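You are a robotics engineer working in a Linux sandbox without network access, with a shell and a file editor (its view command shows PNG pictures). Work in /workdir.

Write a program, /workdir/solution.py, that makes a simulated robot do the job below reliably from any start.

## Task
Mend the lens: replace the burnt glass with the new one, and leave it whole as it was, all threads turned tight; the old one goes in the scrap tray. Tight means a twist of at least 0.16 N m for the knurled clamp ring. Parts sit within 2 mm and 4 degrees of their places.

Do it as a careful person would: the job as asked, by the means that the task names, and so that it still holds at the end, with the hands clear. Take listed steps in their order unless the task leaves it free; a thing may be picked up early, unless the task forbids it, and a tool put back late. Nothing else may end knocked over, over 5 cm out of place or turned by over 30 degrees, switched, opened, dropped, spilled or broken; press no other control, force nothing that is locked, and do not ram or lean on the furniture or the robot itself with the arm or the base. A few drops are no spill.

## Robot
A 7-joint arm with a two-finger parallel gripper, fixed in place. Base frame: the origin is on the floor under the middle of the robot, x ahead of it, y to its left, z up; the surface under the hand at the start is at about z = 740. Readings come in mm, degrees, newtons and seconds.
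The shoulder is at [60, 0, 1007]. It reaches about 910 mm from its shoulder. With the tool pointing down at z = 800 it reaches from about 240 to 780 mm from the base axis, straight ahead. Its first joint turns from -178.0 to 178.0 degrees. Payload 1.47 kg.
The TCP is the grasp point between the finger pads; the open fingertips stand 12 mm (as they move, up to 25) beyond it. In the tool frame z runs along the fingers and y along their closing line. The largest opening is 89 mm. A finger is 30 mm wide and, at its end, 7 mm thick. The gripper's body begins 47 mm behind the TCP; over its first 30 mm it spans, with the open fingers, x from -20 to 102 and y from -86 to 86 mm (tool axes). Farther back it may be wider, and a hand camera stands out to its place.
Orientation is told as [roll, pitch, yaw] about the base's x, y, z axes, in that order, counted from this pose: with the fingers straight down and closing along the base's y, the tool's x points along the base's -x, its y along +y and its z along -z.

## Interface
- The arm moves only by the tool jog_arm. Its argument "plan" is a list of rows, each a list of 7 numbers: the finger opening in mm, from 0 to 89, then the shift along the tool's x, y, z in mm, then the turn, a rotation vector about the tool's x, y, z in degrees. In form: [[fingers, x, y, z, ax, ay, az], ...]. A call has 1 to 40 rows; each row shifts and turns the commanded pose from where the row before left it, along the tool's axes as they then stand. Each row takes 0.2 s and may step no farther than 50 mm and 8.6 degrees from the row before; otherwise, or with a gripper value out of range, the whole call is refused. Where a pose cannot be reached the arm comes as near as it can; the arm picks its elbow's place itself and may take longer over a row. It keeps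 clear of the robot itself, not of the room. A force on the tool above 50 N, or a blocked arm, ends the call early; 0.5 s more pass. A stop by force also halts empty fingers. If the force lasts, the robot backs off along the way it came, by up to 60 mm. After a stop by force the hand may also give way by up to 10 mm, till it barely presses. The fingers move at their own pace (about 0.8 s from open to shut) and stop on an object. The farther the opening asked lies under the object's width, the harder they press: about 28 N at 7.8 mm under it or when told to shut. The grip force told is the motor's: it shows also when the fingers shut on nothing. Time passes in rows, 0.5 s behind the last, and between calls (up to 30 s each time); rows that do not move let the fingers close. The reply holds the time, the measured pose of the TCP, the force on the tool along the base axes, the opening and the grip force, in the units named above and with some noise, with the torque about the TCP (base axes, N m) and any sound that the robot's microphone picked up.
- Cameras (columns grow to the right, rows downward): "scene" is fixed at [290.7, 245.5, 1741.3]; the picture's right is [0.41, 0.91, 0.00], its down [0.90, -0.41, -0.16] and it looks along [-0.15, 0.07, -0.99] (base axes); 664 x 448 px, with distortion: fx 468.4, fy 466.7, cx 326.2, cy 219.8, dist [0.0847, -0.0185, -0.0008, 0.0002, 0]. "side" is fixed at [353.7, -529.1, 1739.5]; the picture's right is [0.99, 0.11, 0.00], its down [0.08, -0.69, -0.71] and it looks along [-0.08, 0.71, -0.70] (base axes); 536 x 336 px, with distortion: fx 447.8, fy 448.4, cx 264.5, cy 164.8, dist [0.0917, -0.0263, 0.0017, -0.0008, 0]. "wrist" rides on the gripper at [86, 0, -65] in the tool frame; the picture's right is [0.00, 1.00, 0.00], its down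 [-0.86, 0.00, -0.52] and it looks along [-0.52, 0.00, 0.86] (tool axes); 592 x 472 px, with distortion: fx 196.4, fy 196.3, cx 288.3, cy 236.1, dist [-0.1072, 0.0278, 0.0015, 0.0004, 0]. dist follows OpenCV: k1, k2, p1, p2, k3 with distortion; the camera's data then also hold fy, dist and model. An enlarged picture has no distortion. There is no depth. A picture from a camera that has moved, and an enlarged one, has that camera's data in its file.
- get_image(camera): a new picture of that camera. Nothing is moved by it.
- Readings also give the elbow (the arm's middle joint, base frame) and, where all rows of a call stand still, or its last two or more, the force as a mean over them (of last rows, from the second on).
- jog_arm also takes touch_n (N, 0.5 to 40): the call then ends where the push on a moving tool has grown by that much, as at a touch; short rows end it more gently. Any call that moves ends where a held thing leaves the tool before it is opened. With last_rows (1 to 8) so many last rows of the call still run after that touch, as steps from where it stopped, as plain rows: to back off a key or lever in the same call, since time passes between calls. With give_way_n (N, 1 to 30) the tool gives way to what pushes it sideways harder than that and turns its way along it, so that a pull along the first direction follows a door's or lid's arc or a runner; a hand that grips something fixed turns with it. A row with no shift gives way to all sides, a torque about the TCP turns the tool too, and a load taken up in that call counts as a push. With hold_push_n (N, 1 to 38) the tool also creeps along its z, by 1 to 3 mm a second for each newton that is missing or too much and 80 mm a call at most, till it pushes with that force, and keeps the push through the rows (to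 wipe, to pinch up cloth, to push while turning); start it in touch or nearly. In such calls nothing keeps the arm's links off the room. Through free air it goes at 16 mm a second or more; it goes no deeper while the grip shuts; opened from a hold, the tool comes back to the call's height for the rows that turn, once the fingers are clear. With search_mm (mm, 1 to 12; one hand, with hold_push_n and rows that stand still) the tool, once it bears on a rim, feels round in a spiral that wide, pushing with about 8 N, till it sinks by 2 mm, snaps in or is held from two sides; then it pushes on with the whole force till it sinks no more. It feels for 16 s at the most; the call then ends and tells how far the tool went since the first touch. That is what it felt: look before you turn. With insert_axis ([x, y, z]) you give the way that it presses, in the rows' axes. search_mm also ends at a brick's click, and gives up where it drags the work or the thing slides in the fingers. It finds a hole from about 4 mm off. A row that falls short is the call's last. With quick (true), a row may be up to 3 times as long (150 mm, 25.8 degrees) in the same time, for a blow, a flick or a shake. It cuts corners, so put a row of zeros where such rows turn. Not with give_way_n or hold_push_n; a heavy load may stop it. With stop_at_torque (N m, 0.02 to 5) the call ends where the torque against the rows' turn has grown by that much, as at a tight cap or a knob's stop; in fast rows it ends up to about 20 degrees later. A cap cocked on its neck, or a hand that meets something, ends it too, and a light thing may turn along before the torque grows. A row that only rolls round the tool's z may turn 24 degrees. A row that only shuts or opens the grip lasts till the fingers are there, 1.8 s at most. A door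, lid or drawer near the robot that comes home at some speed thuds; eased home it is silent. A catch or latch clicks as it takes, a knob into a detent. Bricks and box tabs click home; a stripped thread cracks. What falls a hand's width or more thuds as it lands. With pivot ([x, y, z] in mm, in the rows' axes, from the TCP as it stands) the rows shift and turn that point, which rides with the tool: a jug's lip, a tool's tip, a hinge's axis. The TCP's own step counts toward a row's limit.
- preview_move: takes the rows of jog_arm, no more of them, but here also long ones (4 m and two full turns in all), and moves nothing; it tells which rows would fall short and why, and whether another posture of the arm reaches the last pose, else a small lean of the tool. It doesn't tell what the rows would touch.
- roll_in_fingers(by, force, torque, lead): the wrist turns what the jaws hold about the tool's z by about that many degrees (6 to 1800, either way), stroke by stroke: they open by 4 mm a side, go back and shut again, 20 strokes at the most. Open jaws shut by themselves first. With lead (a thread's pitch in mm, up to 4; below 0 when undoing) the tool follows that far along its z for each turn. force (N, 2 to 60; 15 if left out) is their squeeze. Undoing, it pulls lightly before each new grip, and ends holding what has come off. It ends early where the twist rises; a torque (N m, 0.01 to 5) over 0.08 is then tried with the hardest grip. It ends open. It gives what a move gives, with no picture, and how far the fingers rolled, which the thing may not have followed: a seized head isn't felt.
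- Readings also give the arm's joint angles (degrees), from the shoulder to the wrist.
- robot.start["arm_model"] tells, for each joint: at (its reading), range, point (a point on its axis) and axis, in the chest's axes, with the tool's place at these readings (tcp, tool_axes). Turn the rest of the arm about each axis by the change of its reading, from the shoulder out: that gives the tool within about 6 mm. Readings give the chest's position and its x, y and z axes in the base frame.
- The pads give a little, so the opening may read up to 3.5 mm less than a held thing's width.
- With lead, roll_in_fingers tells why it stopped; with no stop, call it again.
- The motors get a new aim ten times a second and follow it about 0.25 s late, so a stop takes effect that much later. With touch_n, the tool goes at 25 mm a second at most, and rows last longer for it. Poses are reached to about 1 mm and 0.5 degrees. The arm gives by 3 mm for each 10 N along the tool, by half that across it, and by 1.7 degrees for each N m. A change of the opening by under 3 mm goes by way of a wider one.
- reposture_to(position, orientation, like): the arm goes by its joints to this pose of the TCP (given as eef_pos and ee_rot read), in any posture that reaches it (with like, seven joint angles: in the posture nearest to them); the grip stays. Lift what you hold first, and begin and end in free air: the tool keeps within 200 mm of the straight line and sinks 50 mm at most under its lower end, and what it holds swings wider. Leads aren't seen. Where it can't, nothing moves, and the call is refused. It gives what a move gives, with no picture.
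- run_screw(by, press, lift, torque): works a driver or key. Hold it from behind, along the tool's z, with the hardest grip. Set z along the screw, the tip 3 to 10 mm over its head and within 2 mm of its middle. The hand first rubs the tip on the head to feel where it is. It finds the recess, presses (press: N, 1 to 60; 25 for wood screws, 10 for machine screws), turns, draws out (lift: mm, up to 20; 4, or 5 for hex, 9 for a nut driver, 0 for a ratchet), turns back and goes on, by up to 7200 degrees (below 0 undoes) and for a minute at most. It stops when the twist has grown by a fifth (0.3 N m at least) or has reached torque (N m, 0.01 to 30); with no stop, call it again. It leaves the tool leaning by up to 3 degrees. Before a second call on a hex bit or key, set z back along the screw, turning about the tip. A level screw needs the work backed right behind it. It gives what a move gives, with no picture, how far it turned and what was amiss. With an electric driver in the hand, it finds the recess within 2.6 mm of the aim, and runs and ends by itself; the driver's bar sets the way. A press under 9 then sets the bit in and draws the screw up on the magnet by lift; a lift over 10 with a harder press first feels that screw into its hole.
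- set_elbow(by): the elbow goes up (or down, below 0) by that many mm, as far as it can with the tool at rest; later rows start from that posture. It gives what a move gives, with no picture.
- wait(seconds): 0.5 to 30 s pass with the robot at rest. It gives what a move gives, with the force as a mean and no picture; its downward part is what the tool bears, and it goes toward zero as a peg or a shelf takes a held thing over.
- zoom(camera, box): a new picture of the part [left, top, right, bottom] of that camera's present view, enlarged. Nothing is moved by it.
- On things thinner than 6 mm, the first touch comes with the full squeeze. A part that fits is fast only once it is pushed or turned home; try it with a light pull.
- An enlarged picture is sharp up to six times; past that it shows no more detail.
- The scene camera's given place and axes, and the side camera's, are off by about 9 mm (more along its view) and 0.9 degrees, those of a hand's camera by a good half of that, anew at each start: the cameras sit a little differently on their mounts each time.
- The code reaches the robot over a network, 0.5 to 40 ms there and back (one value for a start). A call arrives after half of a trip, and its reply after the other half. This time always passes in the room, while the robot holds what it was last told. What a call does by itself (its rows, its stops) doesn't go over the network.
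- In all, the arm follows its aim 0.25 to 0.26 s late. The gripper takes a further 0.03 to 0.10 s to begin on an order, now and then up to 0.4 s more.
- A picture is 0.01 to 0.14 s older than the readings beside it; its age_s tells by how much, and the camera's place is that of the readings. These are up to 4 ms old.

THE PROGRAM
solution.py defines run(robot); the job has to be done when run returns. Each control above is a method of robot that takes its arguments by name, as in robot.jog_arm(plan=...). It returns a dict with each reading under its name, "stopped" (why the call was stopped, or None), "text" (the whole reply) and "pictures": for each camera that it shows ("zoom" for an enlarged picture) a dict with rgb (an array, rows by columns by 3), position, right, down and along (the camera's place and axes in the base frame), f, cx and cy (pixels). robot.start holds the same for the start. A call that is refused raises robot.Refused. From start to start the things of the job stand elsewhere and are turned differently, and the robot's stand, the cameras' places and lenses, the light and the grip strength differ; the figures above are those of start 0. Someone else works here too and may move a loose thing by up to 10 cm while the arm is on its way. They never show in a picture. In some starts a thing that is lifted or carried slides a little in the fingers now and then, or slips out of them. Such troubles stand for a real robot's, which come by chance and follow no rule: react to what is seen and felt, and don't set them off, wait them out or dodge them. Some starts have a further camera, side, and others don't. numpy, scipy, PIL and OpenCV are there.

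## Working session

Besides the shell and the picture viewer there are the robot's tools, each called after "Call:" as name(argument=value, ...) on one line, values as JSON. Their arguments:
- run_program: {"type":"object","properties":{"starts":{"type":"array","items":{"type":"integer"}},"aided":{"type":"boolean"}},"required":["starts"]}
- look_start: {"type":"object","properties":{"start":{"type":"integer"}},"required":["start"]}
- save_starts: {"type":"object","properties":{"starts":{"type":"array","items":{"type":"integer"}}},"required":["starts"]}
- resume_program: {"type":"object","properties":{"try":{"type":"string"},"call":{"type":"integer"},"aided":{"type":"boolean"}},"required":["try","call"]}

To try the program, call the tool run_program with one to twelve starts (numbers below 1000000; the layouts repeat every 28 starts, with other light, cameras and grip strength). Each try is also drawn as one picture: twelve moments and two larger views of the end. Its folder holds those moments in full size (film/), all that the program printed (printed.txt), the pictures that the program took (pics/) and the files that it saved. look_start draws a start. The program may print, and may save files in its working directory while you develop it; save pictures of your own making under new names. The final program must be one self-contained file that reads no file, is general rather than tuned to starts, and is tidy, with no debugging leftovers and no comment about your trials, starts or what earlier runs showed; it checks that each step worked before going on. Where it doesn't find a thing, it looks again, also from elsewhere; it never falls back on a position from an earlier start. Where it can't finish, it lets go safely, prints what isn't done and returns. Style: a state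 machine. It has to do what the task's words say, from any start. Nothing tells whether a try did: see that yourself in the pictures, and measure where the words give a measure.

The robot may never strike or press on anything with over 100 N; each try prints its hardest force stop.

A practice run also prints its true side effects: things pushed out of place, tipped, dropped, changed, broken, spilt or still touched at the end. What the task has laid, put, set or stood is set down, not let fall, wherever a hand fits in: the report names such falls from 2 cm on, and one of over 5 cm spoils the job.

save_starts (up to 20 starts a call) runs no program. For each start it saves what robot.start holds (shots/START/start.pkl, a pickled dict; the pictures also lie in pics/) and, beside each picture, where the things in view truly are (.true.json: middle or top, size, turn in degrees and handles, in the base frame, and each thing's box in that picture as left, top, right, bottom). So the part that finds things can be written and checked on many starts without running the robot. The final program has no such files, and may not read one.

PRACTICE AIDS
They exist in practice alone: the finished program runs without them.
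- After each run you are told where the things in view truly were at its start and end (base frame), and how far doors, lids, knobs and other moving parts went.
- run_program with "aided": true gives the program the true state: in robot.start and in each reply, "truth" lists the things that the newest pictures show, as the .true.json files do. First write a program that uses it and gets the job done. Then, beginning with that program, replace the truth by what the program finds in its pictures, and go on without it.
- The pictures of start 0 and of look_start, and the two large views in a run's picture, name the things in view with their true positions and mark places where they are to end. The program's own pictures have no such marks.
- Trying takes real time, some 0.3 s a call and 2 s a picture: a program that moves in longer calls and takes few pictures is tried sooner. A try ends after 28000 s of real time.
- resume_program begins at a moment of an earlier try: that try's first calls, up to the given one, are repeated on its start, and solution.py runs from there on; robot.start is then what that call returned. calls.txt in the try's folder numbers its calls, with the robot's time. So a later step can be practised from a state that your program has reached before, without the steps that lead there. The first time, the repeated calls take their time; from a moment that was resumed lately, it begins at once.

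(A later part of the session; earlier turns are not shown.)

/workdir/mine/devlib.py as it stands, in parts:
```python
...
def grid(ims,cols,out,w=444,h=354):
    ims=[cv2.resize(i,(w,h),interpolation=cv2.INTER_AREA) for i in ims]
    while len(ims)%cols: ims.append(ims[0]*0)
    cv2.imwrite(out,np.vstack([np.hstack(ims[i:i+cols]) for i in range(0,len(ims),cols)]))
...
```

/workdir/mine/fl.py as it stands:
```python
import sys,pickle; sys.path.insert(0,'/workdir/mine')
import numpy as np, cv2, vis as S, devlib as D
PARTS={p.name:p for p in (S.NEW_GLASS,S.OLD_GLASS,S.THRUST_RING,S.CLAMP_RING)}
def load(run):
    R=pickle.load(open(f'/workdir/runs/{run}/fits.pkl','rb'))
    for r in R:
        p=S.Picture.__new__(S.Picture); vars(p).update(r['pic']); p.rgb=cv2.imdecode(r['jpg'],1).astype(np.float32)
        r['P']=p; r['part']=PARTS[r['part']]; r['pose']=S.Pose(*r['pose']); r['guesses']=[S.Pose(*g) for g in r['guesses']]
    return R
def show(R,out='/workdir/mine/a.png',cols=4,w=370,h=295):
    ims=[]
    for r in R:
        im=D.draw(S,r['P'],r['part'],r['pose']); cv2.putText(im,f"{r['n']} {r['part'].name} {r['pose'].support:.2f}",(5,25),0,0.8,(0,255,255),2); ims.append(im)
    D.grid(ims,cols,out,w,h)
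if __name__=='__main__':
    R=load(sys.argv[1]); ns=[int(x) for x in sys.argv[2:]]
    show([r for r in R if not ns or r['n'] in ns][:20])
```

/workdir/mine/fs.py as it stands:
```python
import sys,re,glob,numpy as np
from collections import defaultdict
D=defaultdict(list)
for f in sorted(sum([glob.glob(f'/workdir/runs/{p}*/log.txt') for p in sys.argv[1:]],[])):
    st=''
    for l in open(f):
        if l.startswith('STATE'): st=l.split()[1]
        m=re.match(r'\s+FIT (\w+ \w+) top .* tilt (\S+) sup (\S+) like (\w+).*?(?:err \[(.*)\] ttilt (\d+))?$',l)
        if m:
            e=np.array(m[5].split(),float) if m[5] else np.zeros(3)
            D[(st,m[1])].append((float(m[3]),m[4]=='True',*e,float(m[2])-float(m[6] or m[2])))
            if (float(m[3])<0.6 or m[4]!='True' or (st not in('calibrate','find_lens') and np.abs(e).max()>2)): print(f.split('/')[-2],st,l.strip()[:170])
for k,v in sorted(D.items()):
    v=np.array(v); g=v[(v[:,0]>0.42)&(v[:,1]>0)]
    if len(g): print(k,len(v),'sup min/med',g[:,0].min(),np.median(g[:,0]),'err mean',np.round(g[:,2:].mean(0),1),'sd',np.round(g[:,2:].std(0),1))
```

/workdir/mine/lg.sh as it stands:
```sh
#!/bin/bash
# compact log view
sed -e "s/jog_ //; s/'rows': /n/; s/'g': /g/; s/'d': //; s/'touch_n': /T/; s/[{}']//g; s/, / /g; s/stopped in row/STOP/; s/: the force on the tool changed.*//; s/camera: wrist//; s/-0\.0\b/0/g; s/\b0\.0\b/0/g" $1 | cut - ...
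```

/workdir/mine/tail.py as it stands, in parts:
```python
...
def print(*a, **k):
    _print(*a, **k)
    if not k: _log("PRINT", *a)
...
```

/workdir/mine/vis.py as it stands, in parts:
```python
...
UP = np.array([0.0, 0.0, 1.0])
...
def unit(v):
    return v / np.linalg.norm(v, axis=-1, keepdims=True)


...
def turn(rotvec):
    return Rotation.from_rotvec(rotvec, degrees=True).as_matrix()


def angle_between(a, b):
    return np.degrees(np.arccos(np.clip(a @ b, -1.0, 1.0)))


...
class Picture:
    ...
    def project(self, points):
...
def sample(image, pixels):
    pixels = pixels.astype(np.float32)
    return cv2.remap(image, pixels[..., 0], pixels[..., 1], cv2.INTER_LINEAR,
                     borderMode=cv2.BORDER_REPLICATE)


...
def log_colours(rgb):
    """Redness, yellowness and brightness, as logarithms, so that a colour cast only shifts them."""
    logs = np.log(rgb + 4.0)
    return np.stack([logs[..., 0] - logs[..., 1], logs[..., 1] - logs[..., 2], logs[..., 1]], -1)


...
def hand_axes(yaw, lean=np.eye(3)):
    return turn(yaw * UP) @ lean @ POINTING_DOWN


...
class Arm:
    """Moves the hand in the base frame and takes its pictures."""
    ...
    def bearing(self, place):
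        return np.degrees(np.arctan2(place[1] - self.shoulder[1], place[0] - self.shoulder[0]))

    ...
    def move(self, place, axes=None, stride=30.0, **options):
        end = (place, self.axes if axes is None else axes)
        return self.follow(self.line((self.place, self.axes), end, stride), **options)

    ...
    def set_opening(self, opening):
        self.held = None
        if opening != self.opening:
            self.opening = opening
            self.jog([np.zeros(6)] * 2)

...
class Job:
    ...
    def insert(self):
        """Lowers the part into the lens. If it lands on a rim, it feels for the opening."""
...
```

```bash
cd /workdir/mine; python3 sm.py 015; python3 fs.py 015 | grep -v "^('"| cut -c1-190; ./lg.sh ../runs/015_start65/log.txt 170 | grep -n -B8 -A22 'slipped' | cut -c1-175
```

```text
015_start63 [I] [U] [A] [A] [L] [L] [S] inspect | off 0.2 0.5 0.1 | Mz 0.26 | F 4.1 | odd 
015_start64 [I] [U] [A] approach [A] [L] [L] [S] inspect | off 0.6 0.3 0.4 | Mz 0.26 | F 5.4 | odd -2.0,16.3,-9° 
015_start65 [I] [U] approach grasp carry SLIP search approach grasp approach grasp approach grasp approach search [A] [A] [L] approach grasp carry carry set_down SLIP search [A] [L] [S] inspect | off 0.1 0.3 0.3 | Mz 0.24 | F 7.5 | odd 0.2,16.8,5° 
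015_start66 [I] [U] [A] [A] [L] [L] approach search [S] inspect | off 0.4 0.2 0.1 | Mz 0.25 | F 4.5 | odd 0.3,18.6,0° 
015_start67 [I] [U] [A] [A] [L] [L] [S] inspect | off 0.3 0.5 0.3 | Mz 0.25 | F 5.0 | odd 
015_start68 [I] [U] [A] [A] [L] [L] [S] inspect | off 0.2 0.5 0.1 | Mz 0.26 | F 5.3 | odd 
015_start69 [I] [U] [A] [A] [L] [L] [S] inspect | off 1.1 0.4 0.4 | Mz 0.27 | F 6.83 | odd 
015_start84 [I] [U] [A] [A] [L] [L] [S] inspect | off 0.3 0.4 0.1 | Mz 0.27 | F 4.0 | odd 
015_start85 [I] [U] [A] [A] [L] [L] [S] inspect | off 0.3 0.2 0.2 | Mz 0.25 | F 4.7 | odd 
015_start86 [I] [U] [A] approach approach [A] [L] [L] [S] inspect | off 1.0 0.3 0.3 | Mz 0.26 | F 7.53 | odd -1.4,15.8,-10° 
015_start87 [I] [U] [A] [A] [L] [L] [S] inspect | off 0.5 0.6 0.1 | Mz 0.25 | F 4.0 | odd 
015_start88 [I] [U] approach grasp carry SLIP search [A] [A] [L] [L] [S] inspect | off 0.6 0.4 0.1 | Mz 0.26 | F 3.5 | odd 
015_start63 survey FIT new glass top [164.05 688.58 757.72] tilt 14.2 sup 0.94 like True dguess [-0.2  2.1  2.7] cpu 0.4 err [-0.2  1.2 -2.5] ttilt 14
015_start65 search FIT thrust ring top [254.66 324.9  757.58] tilt 0.2 sup 0.68 like True dguess [1.1 1.7 2.7] cpu 0.2 err [-1.4 -0.1  3.1] ttilt 180
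015_start65 approach FIT thrust ring top [254.85 326.3  756.45] tilt 0.3 sup 0.58 like True dguess [0.1 1.7 0.2] cpu 0.1 err [-1.2  0.3  1.9] ttilt 180
015_start65 approach FIT thrust ring top [255.44 327.77 756.65] tilt 0.4 sup 0.58 like True dguess [0.6 1.5 0.2] cpu 0.1 err [-0.6  0.8  2.2] ttilt 180
015_start65 approach FIT thrust ring top [257.71 330.03 752.76] tilt 1.1 sup 0.43 like True dguess [ 2.3  2.3 -3.9] cpu 0.1 err [ 0.6  1.9 -1.7] ttilt 180
015_start65 approach FIT thrust ring top [257.   329.07 757.05] tilt 0.6 sup 0.55 like False dguess [1.6 1.3 0.4] cpu 0.3 err [-0.1  1.1  2.5] ttilt 180
015_start65 search FIT thrust ring top [256.72 328.48 747.87] tilt 12.6 sup 0.63 like True dguess [ 3.2 -2.7 -7. ] cpu 0.3 err [ 0.1 -1.1 -6.4] ttilt 180
015_start65 approach FIT thrust ring top [256.53 329.88 749.31] tilt 16.1 sup 0.47 like True dguess [-0.2  1.4  1.4] cpu 0.1 err [ 0.1 -0.1 -4.9] ttilt 180
015_start65 carry FIT thrust ring top [214.8  386.8  798.28] tilt 14.7 sup 0.55 like True dguess [ 0.7 -2.   1. ] cpu 0.3 err [ 0.3  1.6 -4. ] ttilt 164
015_start65 check FIT thrust ring top [212.59 390.15 756.93] tilt 0.5 sup 0.57 like True dguess [-0.3  1.   6. ] cpu 0.1 err [-0.4  1.2  1.4] ttilt 180
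015_start65 check FIT thrust ring top [213.01 388.78 749.14] tilt 0.3 sup 0.62 like True dguess [ 0.1 -0.3 -1.8] cpu 0.3 err [ 0.  -0.3 -6.4] ttilt 180
015_start65 carry FIT burnt glass top [521.43 289.49 797.69] tilt 0.5 sup 0.83 like True dguess [ 0.1 -0.6 -0.3] cpu 0.3 err [ 227.4 -187.6  -23.8] ttilt 0
015_start65 check FIT burnt glass top [525.16 288.06 758.32] tilt 0.5 sup 0.83 like True dguess [-0.3  0.4 -0.1] cpu 0.1 err [ 231.1 -189.   -63.2] ttilt 0
015_start65 carry FIT new glass top [292.62 478.87 840.04] tilt 0.3 sup 0.90 like True dguess [-0.9  0.1  0.1] cpu 0.3 err [139.6 -71.2  80.5] ttilt 12
015_start65 check FIT new glass top [293.37 477.21 820.43] tilt 0.2 sup 0.92 like True dguess [ 0.   0.2 -1. ] cpu 0.1 err [140.4 -72.8  60.9] ttilt 12
015_start65 approach FIT thrust ring top [213.03 388.89 749.61] tilt 0.4 sup 0.64 like True dguess [0.  0.1 0.5] cpu 0.1 err [ 0.  -0.2 -5.9] ttilt 180
015_start65 carry FIT thrust ring top [294.15 478.15 859.67] tilt 0.9 sup 0.48 like False dguess [-0.1  2.2  6.7] cpu 0.3 err [0.2 1.3 1.2] ttilt 180
015_start65 carry FIT thrust ring top [146.98 471.8  803.15] tilt 1.2 sup 0.52 like False dguess [-0.   2.4  6.8] cpu 0.3 err [-0.1  1.9  1.6] ttilt 179
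015_start66 approach FIT clamp ring top [288.32 385.06 778.8 ] tilt 4.9 sup 0.05 like True dguess [  4.7 -13.6   6.8] cpu 0.1 err [-42.4 -43.6   6.9] ttilt 0
015_start66 approach FIT clamp ring top [316.76 426.18 778.34] tilt 10.3 sup 0.38 like True dguess [33.1 27.5  6.3] cpu 0.3 err [-11.5  -3.1   6.6] ttilt 0
015_start69 survey FIT new glass top [121.67 485.59 758.61] tilt 14.3 sup 0.94 like True dguess [-0.4 -0.3  3.7] cpu 0.3 err [-2.3  0.1 -1.7] ttilt 14
015_start85 survey FIT new glass top [100.37 658.38 757.7 ] tilt 10.6 sup 0.94 like True dguess [-0.4  1.1  2.6] cpu 0.3 err [ 1.8  2.1 -1.7] ttilt 11
015_start86 survey FIT new glass top [260.32 462.32 751.98] tilt 1.9 sup 0.91 like True dguess [ 0.7  2.5 -2.7] cpu 0.3 err [ 1.5 -0.5 -2.5] ttilt 0
015_start86 approach FIT burnt glass top [293.15 547.89 821.46] tilt 6.2 sup 0.60 like True dguess [-0.5  0.   0.8] cpu 0.1 err [-1.4 -0.5 -3. ] ttilt 9
126-  93 T7.0 n9 g0.0 [0 0 -8.0 0 0 0] t196.6 p[294.4 476.3 857.1] r[0 -0.1 14.0] F[0.1 0.1 -0.2] Mz0.01 w45.5 g27.2 j7 -125.2 
127-      TRUTH green thrust ring [293.0 477.0 824.0] -> [294.0 476.0 832.0] tilt 0 yaw -45.0
128-STATE carry thrust ring ASIDE cpu 14
129-  94 n4 g0.0 [0 0 -5.2 0 0 0] t198.0 p[294.5 476.6 861.6] r[0 0 14.0] F[0.03 0.03 -0.26] Mz-0.01 w45.5 g27.7 j7 -125.4 
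130-      TRUTH green thrust ring [294.0 476.0 832.0] -> [294.0 477.0 837.0] tilt 0 yaw -45.0
131-  95 get_image 
132-  96 n15 g0.0 [46.3 -142.1 47.3 0 0 0] t202.9 p[286.7 373.9 821.1] r[-0.2 0.2 13.9] F[1.4 0.5 -0.7] Mz-0.01 w0.2 g22.2 j7 -132.6 STOP 11: the held thing left the tool; th
133-      TRUTH green thrust ring [294.0 477.0 837.0] -> [256.0 325.0 747.0] tilt 180 yaw -11.0
134:PRINT The thrust ring slipped out of the fingers.
135-STATE search thrust ring ASIDE cpu 16
136-  97 n2 g89.0 [0 0 0 0 0 0] t204.6 p[286.3 374.4 821.8] r[-0.1 0.1 14.0] F[0.06 0.14 -0.07] Mz-0.01 w89.1 g0.1 j7 -132.5 
137-  98 n6 g89.0 [0.2 -0.2 -88.1 0 0 0] t206.3 p[286.6 375.7 908.1] r[-0.1 0.2 14.0] F[0.1 -0.9 0] Mz0.06 w89.1 g0.0 j7 -135.6 
138-  99 get_image 
139-  100 zoom  box: [183 115 307 214]
140-    FIT thrust ring top [254.66 324.9  757.58] tilt 0.2 sup 0.68 like True dguess [1.1 1.7 2.7] cpu 0.2 err [-1.4 -0.1  3.1] ttilt 180
141-    BENCH (plate ([294.0 477.0] 43.5)) (card ([400.0 637.0] 48.0)) (tray ([524.0 287.0] 151.5)) (pad ([184.0 599.0] 19.5))
142-STATE approach thrust ring ASIDE cpu 19
143-  101 n2 g60.0 [0 0 0 0 0 0] t210.8 p[286.8 375.7 908.2] r[-0.1 0.1 14.0] F[0.04 -0.12 -0.21] Mz0.01 w60.0 g0.0 j7 -135.6 
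144-  102 n11 g60.0 [43.2 -41.8 96.9 -0.3 0 0] t213.5 p[254.7 324.8 813.5] r[0.3 0.4 14.0] F[0.2 -0.8 -1.2] Mz-0.01 w60.0 g0.2 j7 -136.3 
145-  103 zoom  box: [212 193 353 305]
146-    FIT thrust ring top [254.73 324.65 756.25] tilt 0.3 sup 0.60 like True dguess [ 0.1 -0.3 -1.3] cpu 0.1 err [-1.3 -0.4  1.8] ttilt 180
147-STATE grasp thrust ring ASIDE cpu 19
148-  104 T4.0 n8 g60.0 [-0.3 -0.2 28.4 0.3 -0.1 0] t215.8 p[254.9 324.0 784.3] r[-0.1 0.2 14.0] F[0 -0.7 0.6] Mz0.02 w60.0 g0.1 j7 -133.2 
149-  105 T4.0 n4 g60.0 [-0.1 0.7 12.2 -0.1 0.1 0] t217.1 p[254.2 325.0 771.1] r[-0.2 0.2 14.0] F[0.5 -0.6 -0.4] Mz0.05 w60.0 g0.1 j7 -131.7 
150-  106 n1 g60.0 [-0.5 -0.5 -1.0 -0.2 0.1 0] t217.8 p[254.3 325.0 772.4] r[-0.1 0.1 14.0] F[-0.2 -0.4 -0.4] Mz0.0 w60.0 g0.0 j7 -131.8 
151-  107 n1 g60.0 [-0.4 -0.4 0.4 -0.1 0.2 0] t218.5 p[255.0 324.0 771.3] r[0.3 0.4 14.1] F[-0.1 0.6 -0.2] Mz-0.03 w60.0 g0.1 j7 -133.0 
152-  108 n1 g60.0 [0 0.7 -0.7 0.3 -0.1 0.1] t219.3 p[254.3 325.1 772.9] r[-0.1 0.1 14.1] F[-0.1 -0.5 -0.4] Mz0.0 w60.0 g0.1 j7 -131.9 
153-  109 n1 g60.0 [-0.4 -0.5 0.9 -0.1 0.2 0.1] t220.0 p[255.9 324.5 772.0] r[0 0.7 13.6] F[-0.4 -0.4 0.7] Mz0.05 w60.0 g0.1 j7 -132.8 
154-  110 n1 g60.0 [1.0 0.4 0 0 -0.4 -0.4] t220.7 p[254.6 325.1 772.1] r[0.2 0.1 14.3] F[-0.5 -0.5 0] Mz0.05 w60.0 g0.1 j7 -132.6 
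155-  111 n4 g0.0 [0 0 0 0 0 0] t222.4 p[255.4 325.6 774.5] r[0.3 -0.1 14.3] F[-0.26 0.55 4.45] Mz-0.01 w38.1 g26.7 j7 -132.6 
156-  112 n2 g60.0 [0 0 0 0 0 0] t224.2 p[255.3 325.5 774.5] r[0.2 0 14.3] F[-0.07 -0.02 0.04] Mz0.02 w59.6 g0.0 j7 -132.7 
--
332-      TRUTH green thrust ring [294.0 477.0 851.0] -> [147.0 470.0 794.0] tilt 179 yaw -11.0
333-  224 zoom  box: [186 211 378 364]
334-    FIT thrust ring top [146.98 471.8  803.15] tilt 1.2 sup 0.52 like False dguess [-0.   2.4  6.8] cpu 0.3 err [-0.1  1.9  1.6] ttilt 179
335-    BENCH (plate ([294.0 477.0] 43.5)) (card ([400.0 637.0] 48.0)) (tray ([524.0 289.0] 150.0)) (pad ([186.0 597.0] 18.0))
336-    HOLD [-0.07  0.14 15.79] [-0.002 -0.006 -1.   ] target [143.5 467.2 754.9]
337-STATE set_down thrust ring ASIDE cpu 39
338-  225 n1 g0.0 [-2.2 -3.5 0 -0.1 0 0] t397.4 p[141.9 467.2 812.0] r[-0.5 0 -90.4] F[1.3 0.7 0.2] Mz-0.02 w44.8 g0.1 j7 -0.8 
339-      TRUTH green thrust ring [147.0 470.0 794.0] -> [130.0 480.0 764.0] tilt 103 yaw 27.0
340:PRINT The thrust ring slipped out of the fingers.
341-STATE search thrust ring ASIDE cpu 39
342-  226 n2 g89.0 [0 0 0 0 0 0] t398.9 p[141.8 467.5 811.0] r[-0.5 0 -90.4] F[-0.04 0.01 -0.04] Mz0.01 w88.8 g0.1 j7 -0.7 
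343-      TRUTH green thrust ring [130.0 480.0 764.0] -> [107.0 502.0 747.0] tilt 0 yaw 102.0
344-  227 n7 g89.0 [0 -0.9 -98.9 0 0 0] t400.8 p[141.2 466.2 909.5] r[-0.5 0 -90.4] F[0.2 0.1 0.3] Mz0.01 w88.8 g0.0 j7 -7.4 
345-  228 get_image 
346-  229 zoom  box: [194 122 315 219]
347-    FIT thrust ring top [106.66 501.91 754.21] tilt 0.8 sup 0.90 like True dguess [-0.9 -1.3 -0.7] cpu 0.2 err [-0.4 -0.2 -0.3] ttilt 0
348-    BENCH (plate ([294.0 477.0] 43.5)) (card ([400.0 637.0] 48.0)) (tray ([522.0 291.0] 151.5)) (pad ([182.0 603.0] 18.0))
349-STATE approach thrust ring ASIDE cpu 42
350-  230 n2 g60.0 [0 0 0 0 0 0] t404.7 p[141.3 466.3 909.3] r[-0.5 0 -90.4] F[-0.03 -0.15 0.21] Mz0.01 w59.5 g0.0 j7 -7.4 
351-  231 n11 g60.0 [36.6 -33.5 101.4 0 -0.6 0] t407.5 p[105.7 503.6 810.0] r[-0.3 -0.7 -90.4] F[-0.1 -0.8 0.8] Mz-0.01 w59.5 g0.0 j7 7.0 
352-  232 zoom  box: [214 193 355 306]
353-    FIT thrust ring top [107.32 502.18 754.74] tilt 0.3 sup 0.94 like True dguess [0.7 0.3 0.5] cpu 0.1 err [0.3 0.2 0.2] ttilt 0
354-STATE grasp thrust ring ASIDE cpu 42
355-  233 T4.0 n7 g60.0 [-1.1 1.8 26.5 -0.1 0.5 0] t409.5 p[108.7 500.8 782.0] r[-0.2 0 -90.4] F[-0.2 -0.5 0.1] Mz0.01 w59.5 g0.1 j7 8.4 
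356-  234 T4.0 n3 g60.0 [1.4 -1.3 11.5 0 -0.2 0] t410.6 p[108.8 503.1 770.8] r[-0.3 0 -90.5] F[-0.2 -0.3 -0.7] Mz-0.01 w59.5 g0.1 j7 9.3 
357-  235 n1 g60.0 [-0.9 -1.4 0.3 -0.1 -0.2 -0.1] t411.4 p[107.2 501.9 771.3] r[-0.3 -0.7 -90.5] F[0.2 0 -0.9] Mz0.03 w59.5 g0.1 j7 9.3 
358-  236 n1 g60.0 [0.3 0.2 0.8 -0.1 0.5 -0.1] t412.1 p[106.9 501.7 771.1] r[0.1 -0.3 -90.5] F[0.4 1.0 0.2] Mz-0.02 w59.5 g0.0 j7 9.9 
359-  237 n1 g60.0 [0.5 0.5 0.6 0.3 0.1 -0.1] t412.8 p[106.8 501.4 770.1] r[-0.2 0 -90.5] F[-0.3 -0.2 0] Mz0.03 w59.5 g0.1 j7 9.6 
360-  238 n1 g60.0 [0.8 0.6 -0.4 0 -0.2 -0.1] t413.5 p[108.4 501.6 770.0] r[-0.3 0 -89.9] F[0.2 0.5 0.7] Mz0.0 w59.5 g0.1 j7 8.9 
361-  239 n1 g60.0 [0.6 -1.0 -0.5 -0.1 -0.2 0.5] t414.3 p[106.9 503.3 771.0] r[-0.3 0 -90.5] F[-0.3 1.4 0] Mz-0.02 w59.5 g0.0 j7 9.5 
362-  240 n1 g60.0 [-1.1 0.5 0.5 -0.1 -0.2 -0.1] t415.0 p[107.9 502.7 770.0] r[0.1 -0.3 -90.4] F[0.2 0 0.2] Mz0.01 w59.5 g0.1 j7 9.8 
```

```bash
cd /workdir/mine; python3 - <<'E'
import sys; sys.path.insert(0,'.')
import fl, cv2, numpy as np, devlib as D
ims=[]
R=fl.load('015_start65')
ims+=[r['P'].rgb[...,::-1].astype(np.uint8) for r in R if r['n'] in (100,103)]
for run in ('015_start64','015_start67'):
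    R=[r for r in fl.load(run) if r['part'].name=='new glass']
    ims+=[r['P'].rgb[...,::-1].astype(np.uint8) for r in R[1:3]]
D.grid(ims,3,'a.png',592,472)
E
grep -B6 -A8 'slipped' ../runs/015_start88/log.txt ../runs/013_start36/log.txt | grep 'TRUTH\|STOP\|left' | cut -c1-330
```

```text
../runs/015_start88/log.txt-      TRUTH green thrust ring [258.0, 442.0, 830.0] -> [257.0, 442.0, 837.0] tilt 0 yaw -45.0
../runs/015_start88/log.txt-  88 jog_ {'rows': 15, 'g': 0.0, 'd': [107.6, -52.3, 48.4, 0.0, -0.0, -0.0]} t203.1 p[169.6, 362.4, 816.7] r[-0.3, 0.0, 15.7] F[-0.46, -0.37, -0.1] Mz0.01 w0.0 g20.6 j7 -122.6 stopped in row 15: the held thing left the tool; the commanded pose is now the measured one
../runs/015_start88/log.txt-      TRUTH green thrust ring [257.0, 442.0, 837.0] -> [186.0, 388.0, 747.0] tilt 0 yaw -38.0
../runs/013_start36/log.txt-      TRUTH knurled clamp ring [355.0, 257.0, 756.0] -> [355.0, 256.0, 764.0] tilt 0 yaw 145.0
../runs/013_start36/log.txt-  185 jog_ {'rows': 19, 'g': 0.0, 'd': [99.4, 87.5, -102.1, 1.4, -0.7, -105.0]} t320.2 p[357.8, 298.9, 816.7] r[0.5, 1.0, -72.1] F[-1.3, 1.4, 0.6] Mz-0.02 w0.0 g17.9 j7 -65.3 stopped in row 8: the held thing left the tool; the commanded pose is now the measured one
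../runs/013_start36/log.txt-      TRUTH knurled clamp ring [355.0, 256.0, 764.0] -> [333.0, 258.0, 756.0] tilt 0 yaw 144.0
```

View /workdir/mine/a.png

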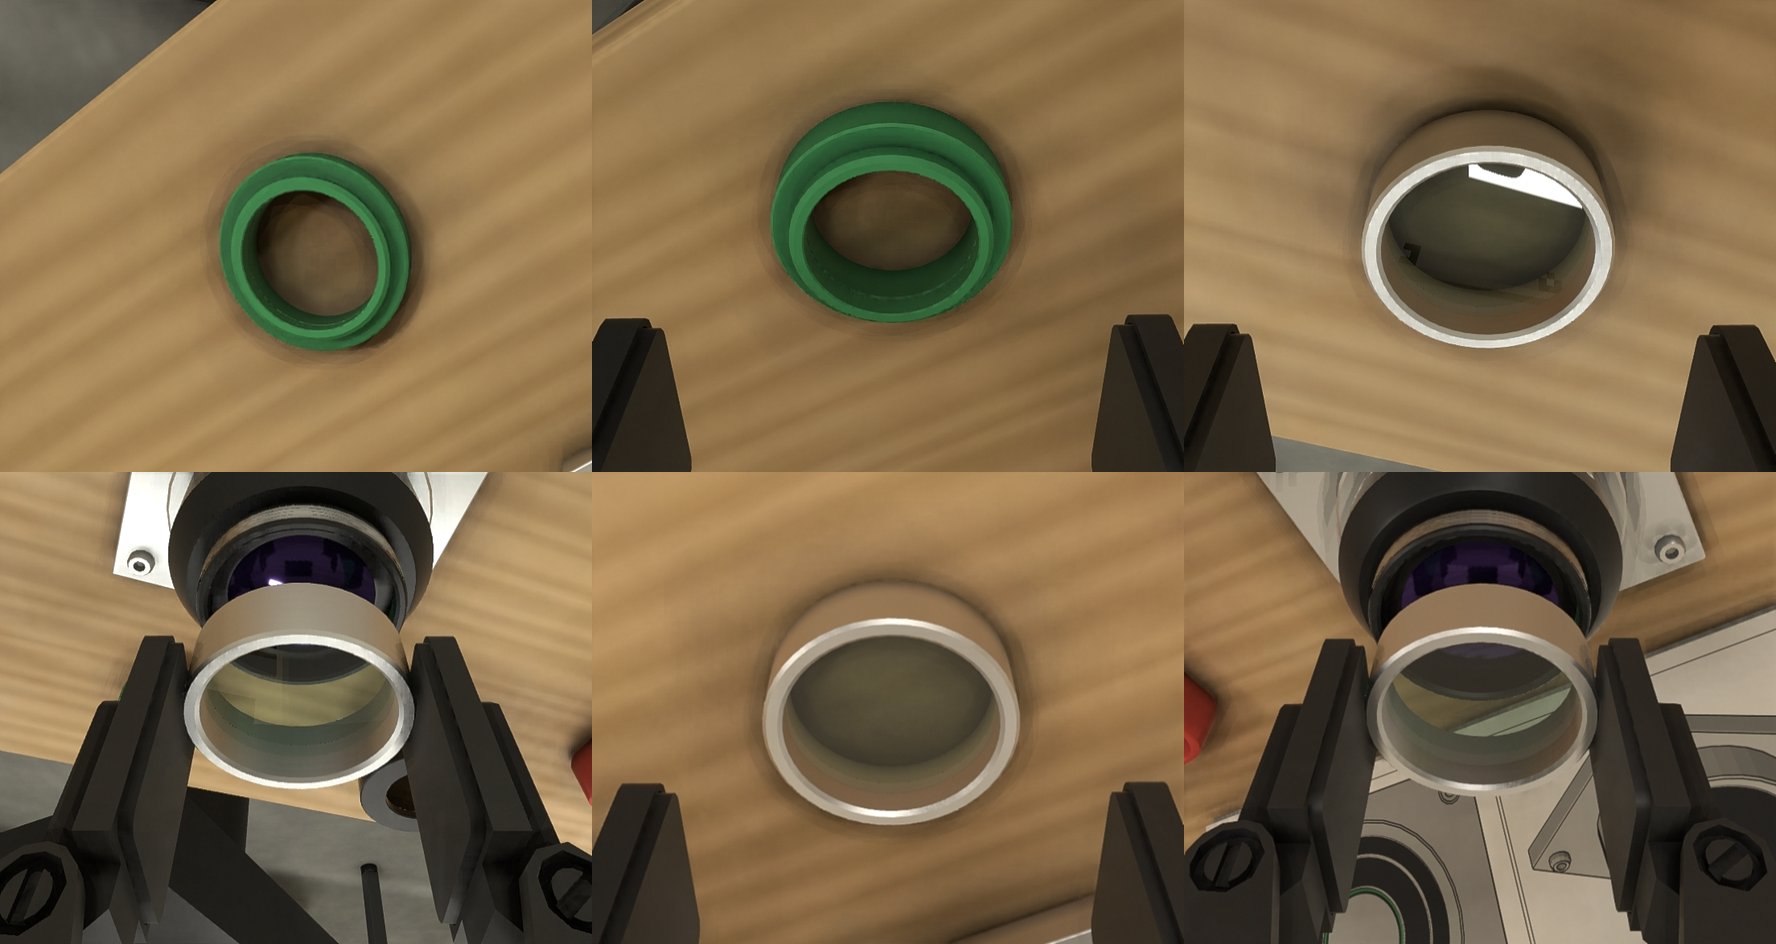

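```bash
cd /workdir/mine && python3 - <<'E'
import sys; sys.path.insert(0,'.')
import fl, cv2, numpy as np, vis as S,glob,os
Z=np.arange(0,15.1,.5); acc=[]
for d in sorted(glob.glob('/workdir/runs/015*')):
    for r in fl.load(os.path.basename(d)):
        if r['part'].name=='new glass' and r['held']:
            p,pose=r['P'],r['pose']; e=p.place-pose.centre; e1=-S.unit(e-(e@pose.axis)*pose.axis); e2=np.cross(pose.axis,e1)
            th=np.radians(np.arange(-20,21,2.))[:,None]; rad=np.cos(th)*e1+np.sin(th)*e2
            c=S.log_colours(S.sample(p.rgb,p.project(pose.centre+19.5*rad-Z[:,None,None]*pose.axis))).mean(1)
            acc.append(c)
a=np.mean(acc,0)
for z,c in zip(Z,a): print(z,np.round(c,3))
E
python3 - <<'E'
import pickle,glob
s=pickle.load(open(sorted(glob.glob('/workdir/shots/*/start.pkl'))[0],'rb')); print(s['arm_model'])
E
```

```text
0.0 [0.039 0.076 5.   ]
0.5 [0.043 0.079 4.945]
1.0 [0.093 0.153 4.299]
1.5 [0.091 0.15  4.33 ]
2.0 [0.091 0.146 4.319]
2.5 [0.09  0.147 4.32 ]
3.0 [0.09  0.147 4.314]
3.5 [0.089 0.145 4.3  ]
4.0 [0.09  0.145 4.279]
4.5 [0.09  0.148 4.275]
5.0 [0.092 0.149 4.254]
5.5 [0.086 0.151 4.236]
6.0 [0.055 0.157 4.28 ]
6.5 [0.036 0.166 4.28 ]
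7.0 [0.034 0.165 4.278]
7.5 [0.032 0.163 4.27 ]
8.0 [0.032 0.162 4.265]
8.5 [0.028 0.161 4.267]
9.0 [0.008 0.174 4.215]
9.5 [-0.009  0.178  4.2  ]
10.0 [-0.01   0.177  4.204]
10.5 [-0.008  0.176  4.211]
11.0 [-0.008  0.173  4.204]
11.5 [-0.008  0.171  4.197]
12.0 [-0.01   0.171  4.195]
12.5 [-0.01   0.171  4.194]
13.0 [-0.01   0.171  4.192]
13.5 [-0.006  0.178  4.194]
14.0 [3.000e-03 2.510e-01 4.236e+00]
14.5 [0.015 0.231 4.754]
15.0 [0.02  0.271 4.742]
{'at': [98.3, -0.71, 0.95, 96.41, 0.01, 84.29, -80.74], 'range': [[-175.0, 175.0], [-116.0, 118.0], [-175.0, 175.0], [-3.0, 181.0], [-175.0, 175.0], [-95.0, 178.0], [-175.0, 175.0]], 'point': [[60.0, 0.0, 0.0], [60.0, 0.0, 0.0], [60.5, -3.6, 293.0], [52.1, 48.2, 293.6], [-4.0, 392.2, 336.7], [-4.0, 392.2, 336.7], [-16.2, 467.2, 239.7]], 'axis': [[0.0, 0.0, 1.0], [-0.9895, -0.1444, 0.0], [0.0018, -0.0123, 0.9999], [-0.987, -0.1609, -0.0002], [-0.16, 0.9821, -0.0993], [-0.987, -0.1608, -0.0001], [0.0001, 0.0001, -1.0]], 'slides': [False, False, False, False, False, False, False], 'tcp': [-16.2, 467.2, 89.9], 'tool_axes': [[-1.0, 0.0001, -0.0001], [0.0001, 1.0, 0.0001], [0.0001, 0.0001, -1.0]]}
```

```bash
cd /workdir/mine
cat vis.py > ../solution.py; cat >> ../solution.py <<'E'

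def run(robot):
    arm=Arm(robot); arm.set_opening(60)
    for spot in ([320,300,860.],[400,390,880.]):
        spot=np.array(spot); b=arm.bearing(spot)
        arm.move(np.append(arm.place[:2],1000)); arm.move(spot+140*UP,hand_axes(b-180)); arm.move(spot)
        for e in ((0,20,40,60,85) if spot[0]<350 else (0,15,30)):
            yaw=b-180+e*S_
            out=[]
            for p in (0,60,-30,0):
                ax=hand_axes(yaw)@turn([0,p,0]); t=arm.reply['t']
                st=arm.move(spot,ax,rest=1,touch_n=15.)
                if p: out.append(f"p{p} {'STOP '+st[:40] if st else ''} miss {np.linalg.norm(arm.place-spot):.1f} {angle_between(arm.axes[:,2],ax[:,2]):.1f} dt {arm.reply['t']-t:.0f} j {np.round(arm.reply['joint angles']).astype(int).tolist()} el {np.round(arm.reply['elbow']).astype(int).tolist()}")
            print(spot[0],e,*out,sep=' | ')
S_=1
E
```

```text
(no output)
```

Call:
run_program(starts=[28], aided=true)

```text
start 28: the program ran to its end; ended at 80 s after 39 calls; force stops 0; side effects: none; picture: runs/016_start28/film.png
truly, at the start (base frame, mm): new glass middle [302.0, 377.0, 753.0], turned -122.0 degrees; green thrust ring middle [258.0, 442.0, 824.0], turned -45.0 degrees; knurled clamp ring middle [258.0, 442.0, 819.0], turned -45.0 degrees; burnt glass middle [258.0, 442.0, 814.0], turned -45.0 degrees; lens scrap top [379.0, 178.0, 744.0], turned -26.0 degrees; lens leaflet middle [334.0, 603.0, 873.0], turned -43.0 degrees; rubber pad middle [124.0, 548.0, 744.0], turned -45.0 degrees; scrap tray middle [379.0, 178.0, 752.0], turned -26.0 degrees
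truly, at the end (base frame, mm): new glass middle [302.0, 377.0, 753.0], turned -122.0 degrees; green thrust ring middle [258.0, 442.0, 824.0], turned -45.0 degrees; knurled clamp ring middle [258.0, 442.0, 819.0], turned -45.0 degrees; burnt glass middle [258.0, 442.0, 814.0], turned -45.0 degrees; lens scrap top [379.0, 178.0, 744.0], turned -26.0 degrees; lens leaflet middle [347.0, 616.0, 873.0], turned -39.0 degrees; scrap tray middle [379.0, 178.0, 752.0], turned -26.0 degrees; rubber pad middle [124.0, 548.0, 744.0], turned -45.0 degrees
320.0 | 0 | p60  miss 1.5 0.3 dt 2 j [37, 19, 14, 174, 3, -72, -5] el [167, 96, 1267] | p-30  miss 0.3 0.2 dt 3 j [68, 19, -21, 111, 6, 81, -5] el [132, 125, 1270]
320.0 | 20 | p60  miss 0.9 0.2 dt 2 j [130, -52, -102, 175, -2, -45, -64] el [252, -155, 1176] | p-30  miss 1.8 0.0 dt 3 j [64, 17, -11, 113, -5, 79, -14] el [129, 120, 1270]
320.0 | 40 | p60  miss 0.8 0.2 dt 2 j [96, -17, -67, 158, 97, 36, -151] el [115, -57, 1293] | p-30  miss 0.6 0.3 dt 3 j [66, 15, -9, 117, -14, 75, -25] el [116, 108, 1276]
320.0 | 60 | p60  miss 0.9 0.1 dt 2 j [59, 3, -37, 148, 78, 64, -146] el [114, 35, 1298] | p-30  miss 0.6 0.2 dt 3 j [68, 10, -8, 124, -22, 68, -36] el [103, 92, 1286]
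320.0 | 85 | p60  miss 1.0 0.1 dt 2 j [50, 17, -30, 130, 60, 84, -151] el [164, 80, 1272] | p-30  miss 0.9 0.2 dt 3 j [70, 3, -7, 134, -34, 58, -49] el [87, 63, 1295]
400.0 | 0 | p60  miss 1.0 0.2 dt 2 j [36, 19, 14, 154, 3, -52, -6] el [171, 94, 1266] | p-30  miss 1.4 0.6 dt 3 j [59, 41, -14, 74, 8, 96, -5] el [191, 188, 1195]
400.0 | 15 | p60  miss 0.8 0.2 dt 2 j [49, 4, -3, 140, 144, 28, -156] el [110, 53, 1297] | p-30  miss 1.3 0.2 dt 3 j [57, 40, -8, 74, -2, 95, -14] el [188, 188, 1199]
400.0 | 30 | p60  miss 0.3 0.1 dt 2 j [38, 6, 2, 140, 116, 37, -144] el [124, 52, 1292] | p-30  miss 0.4 0.1 dt 3 j [59, 37, -7, 79, -9, 91, -24] el [176, 185, 1210]
```

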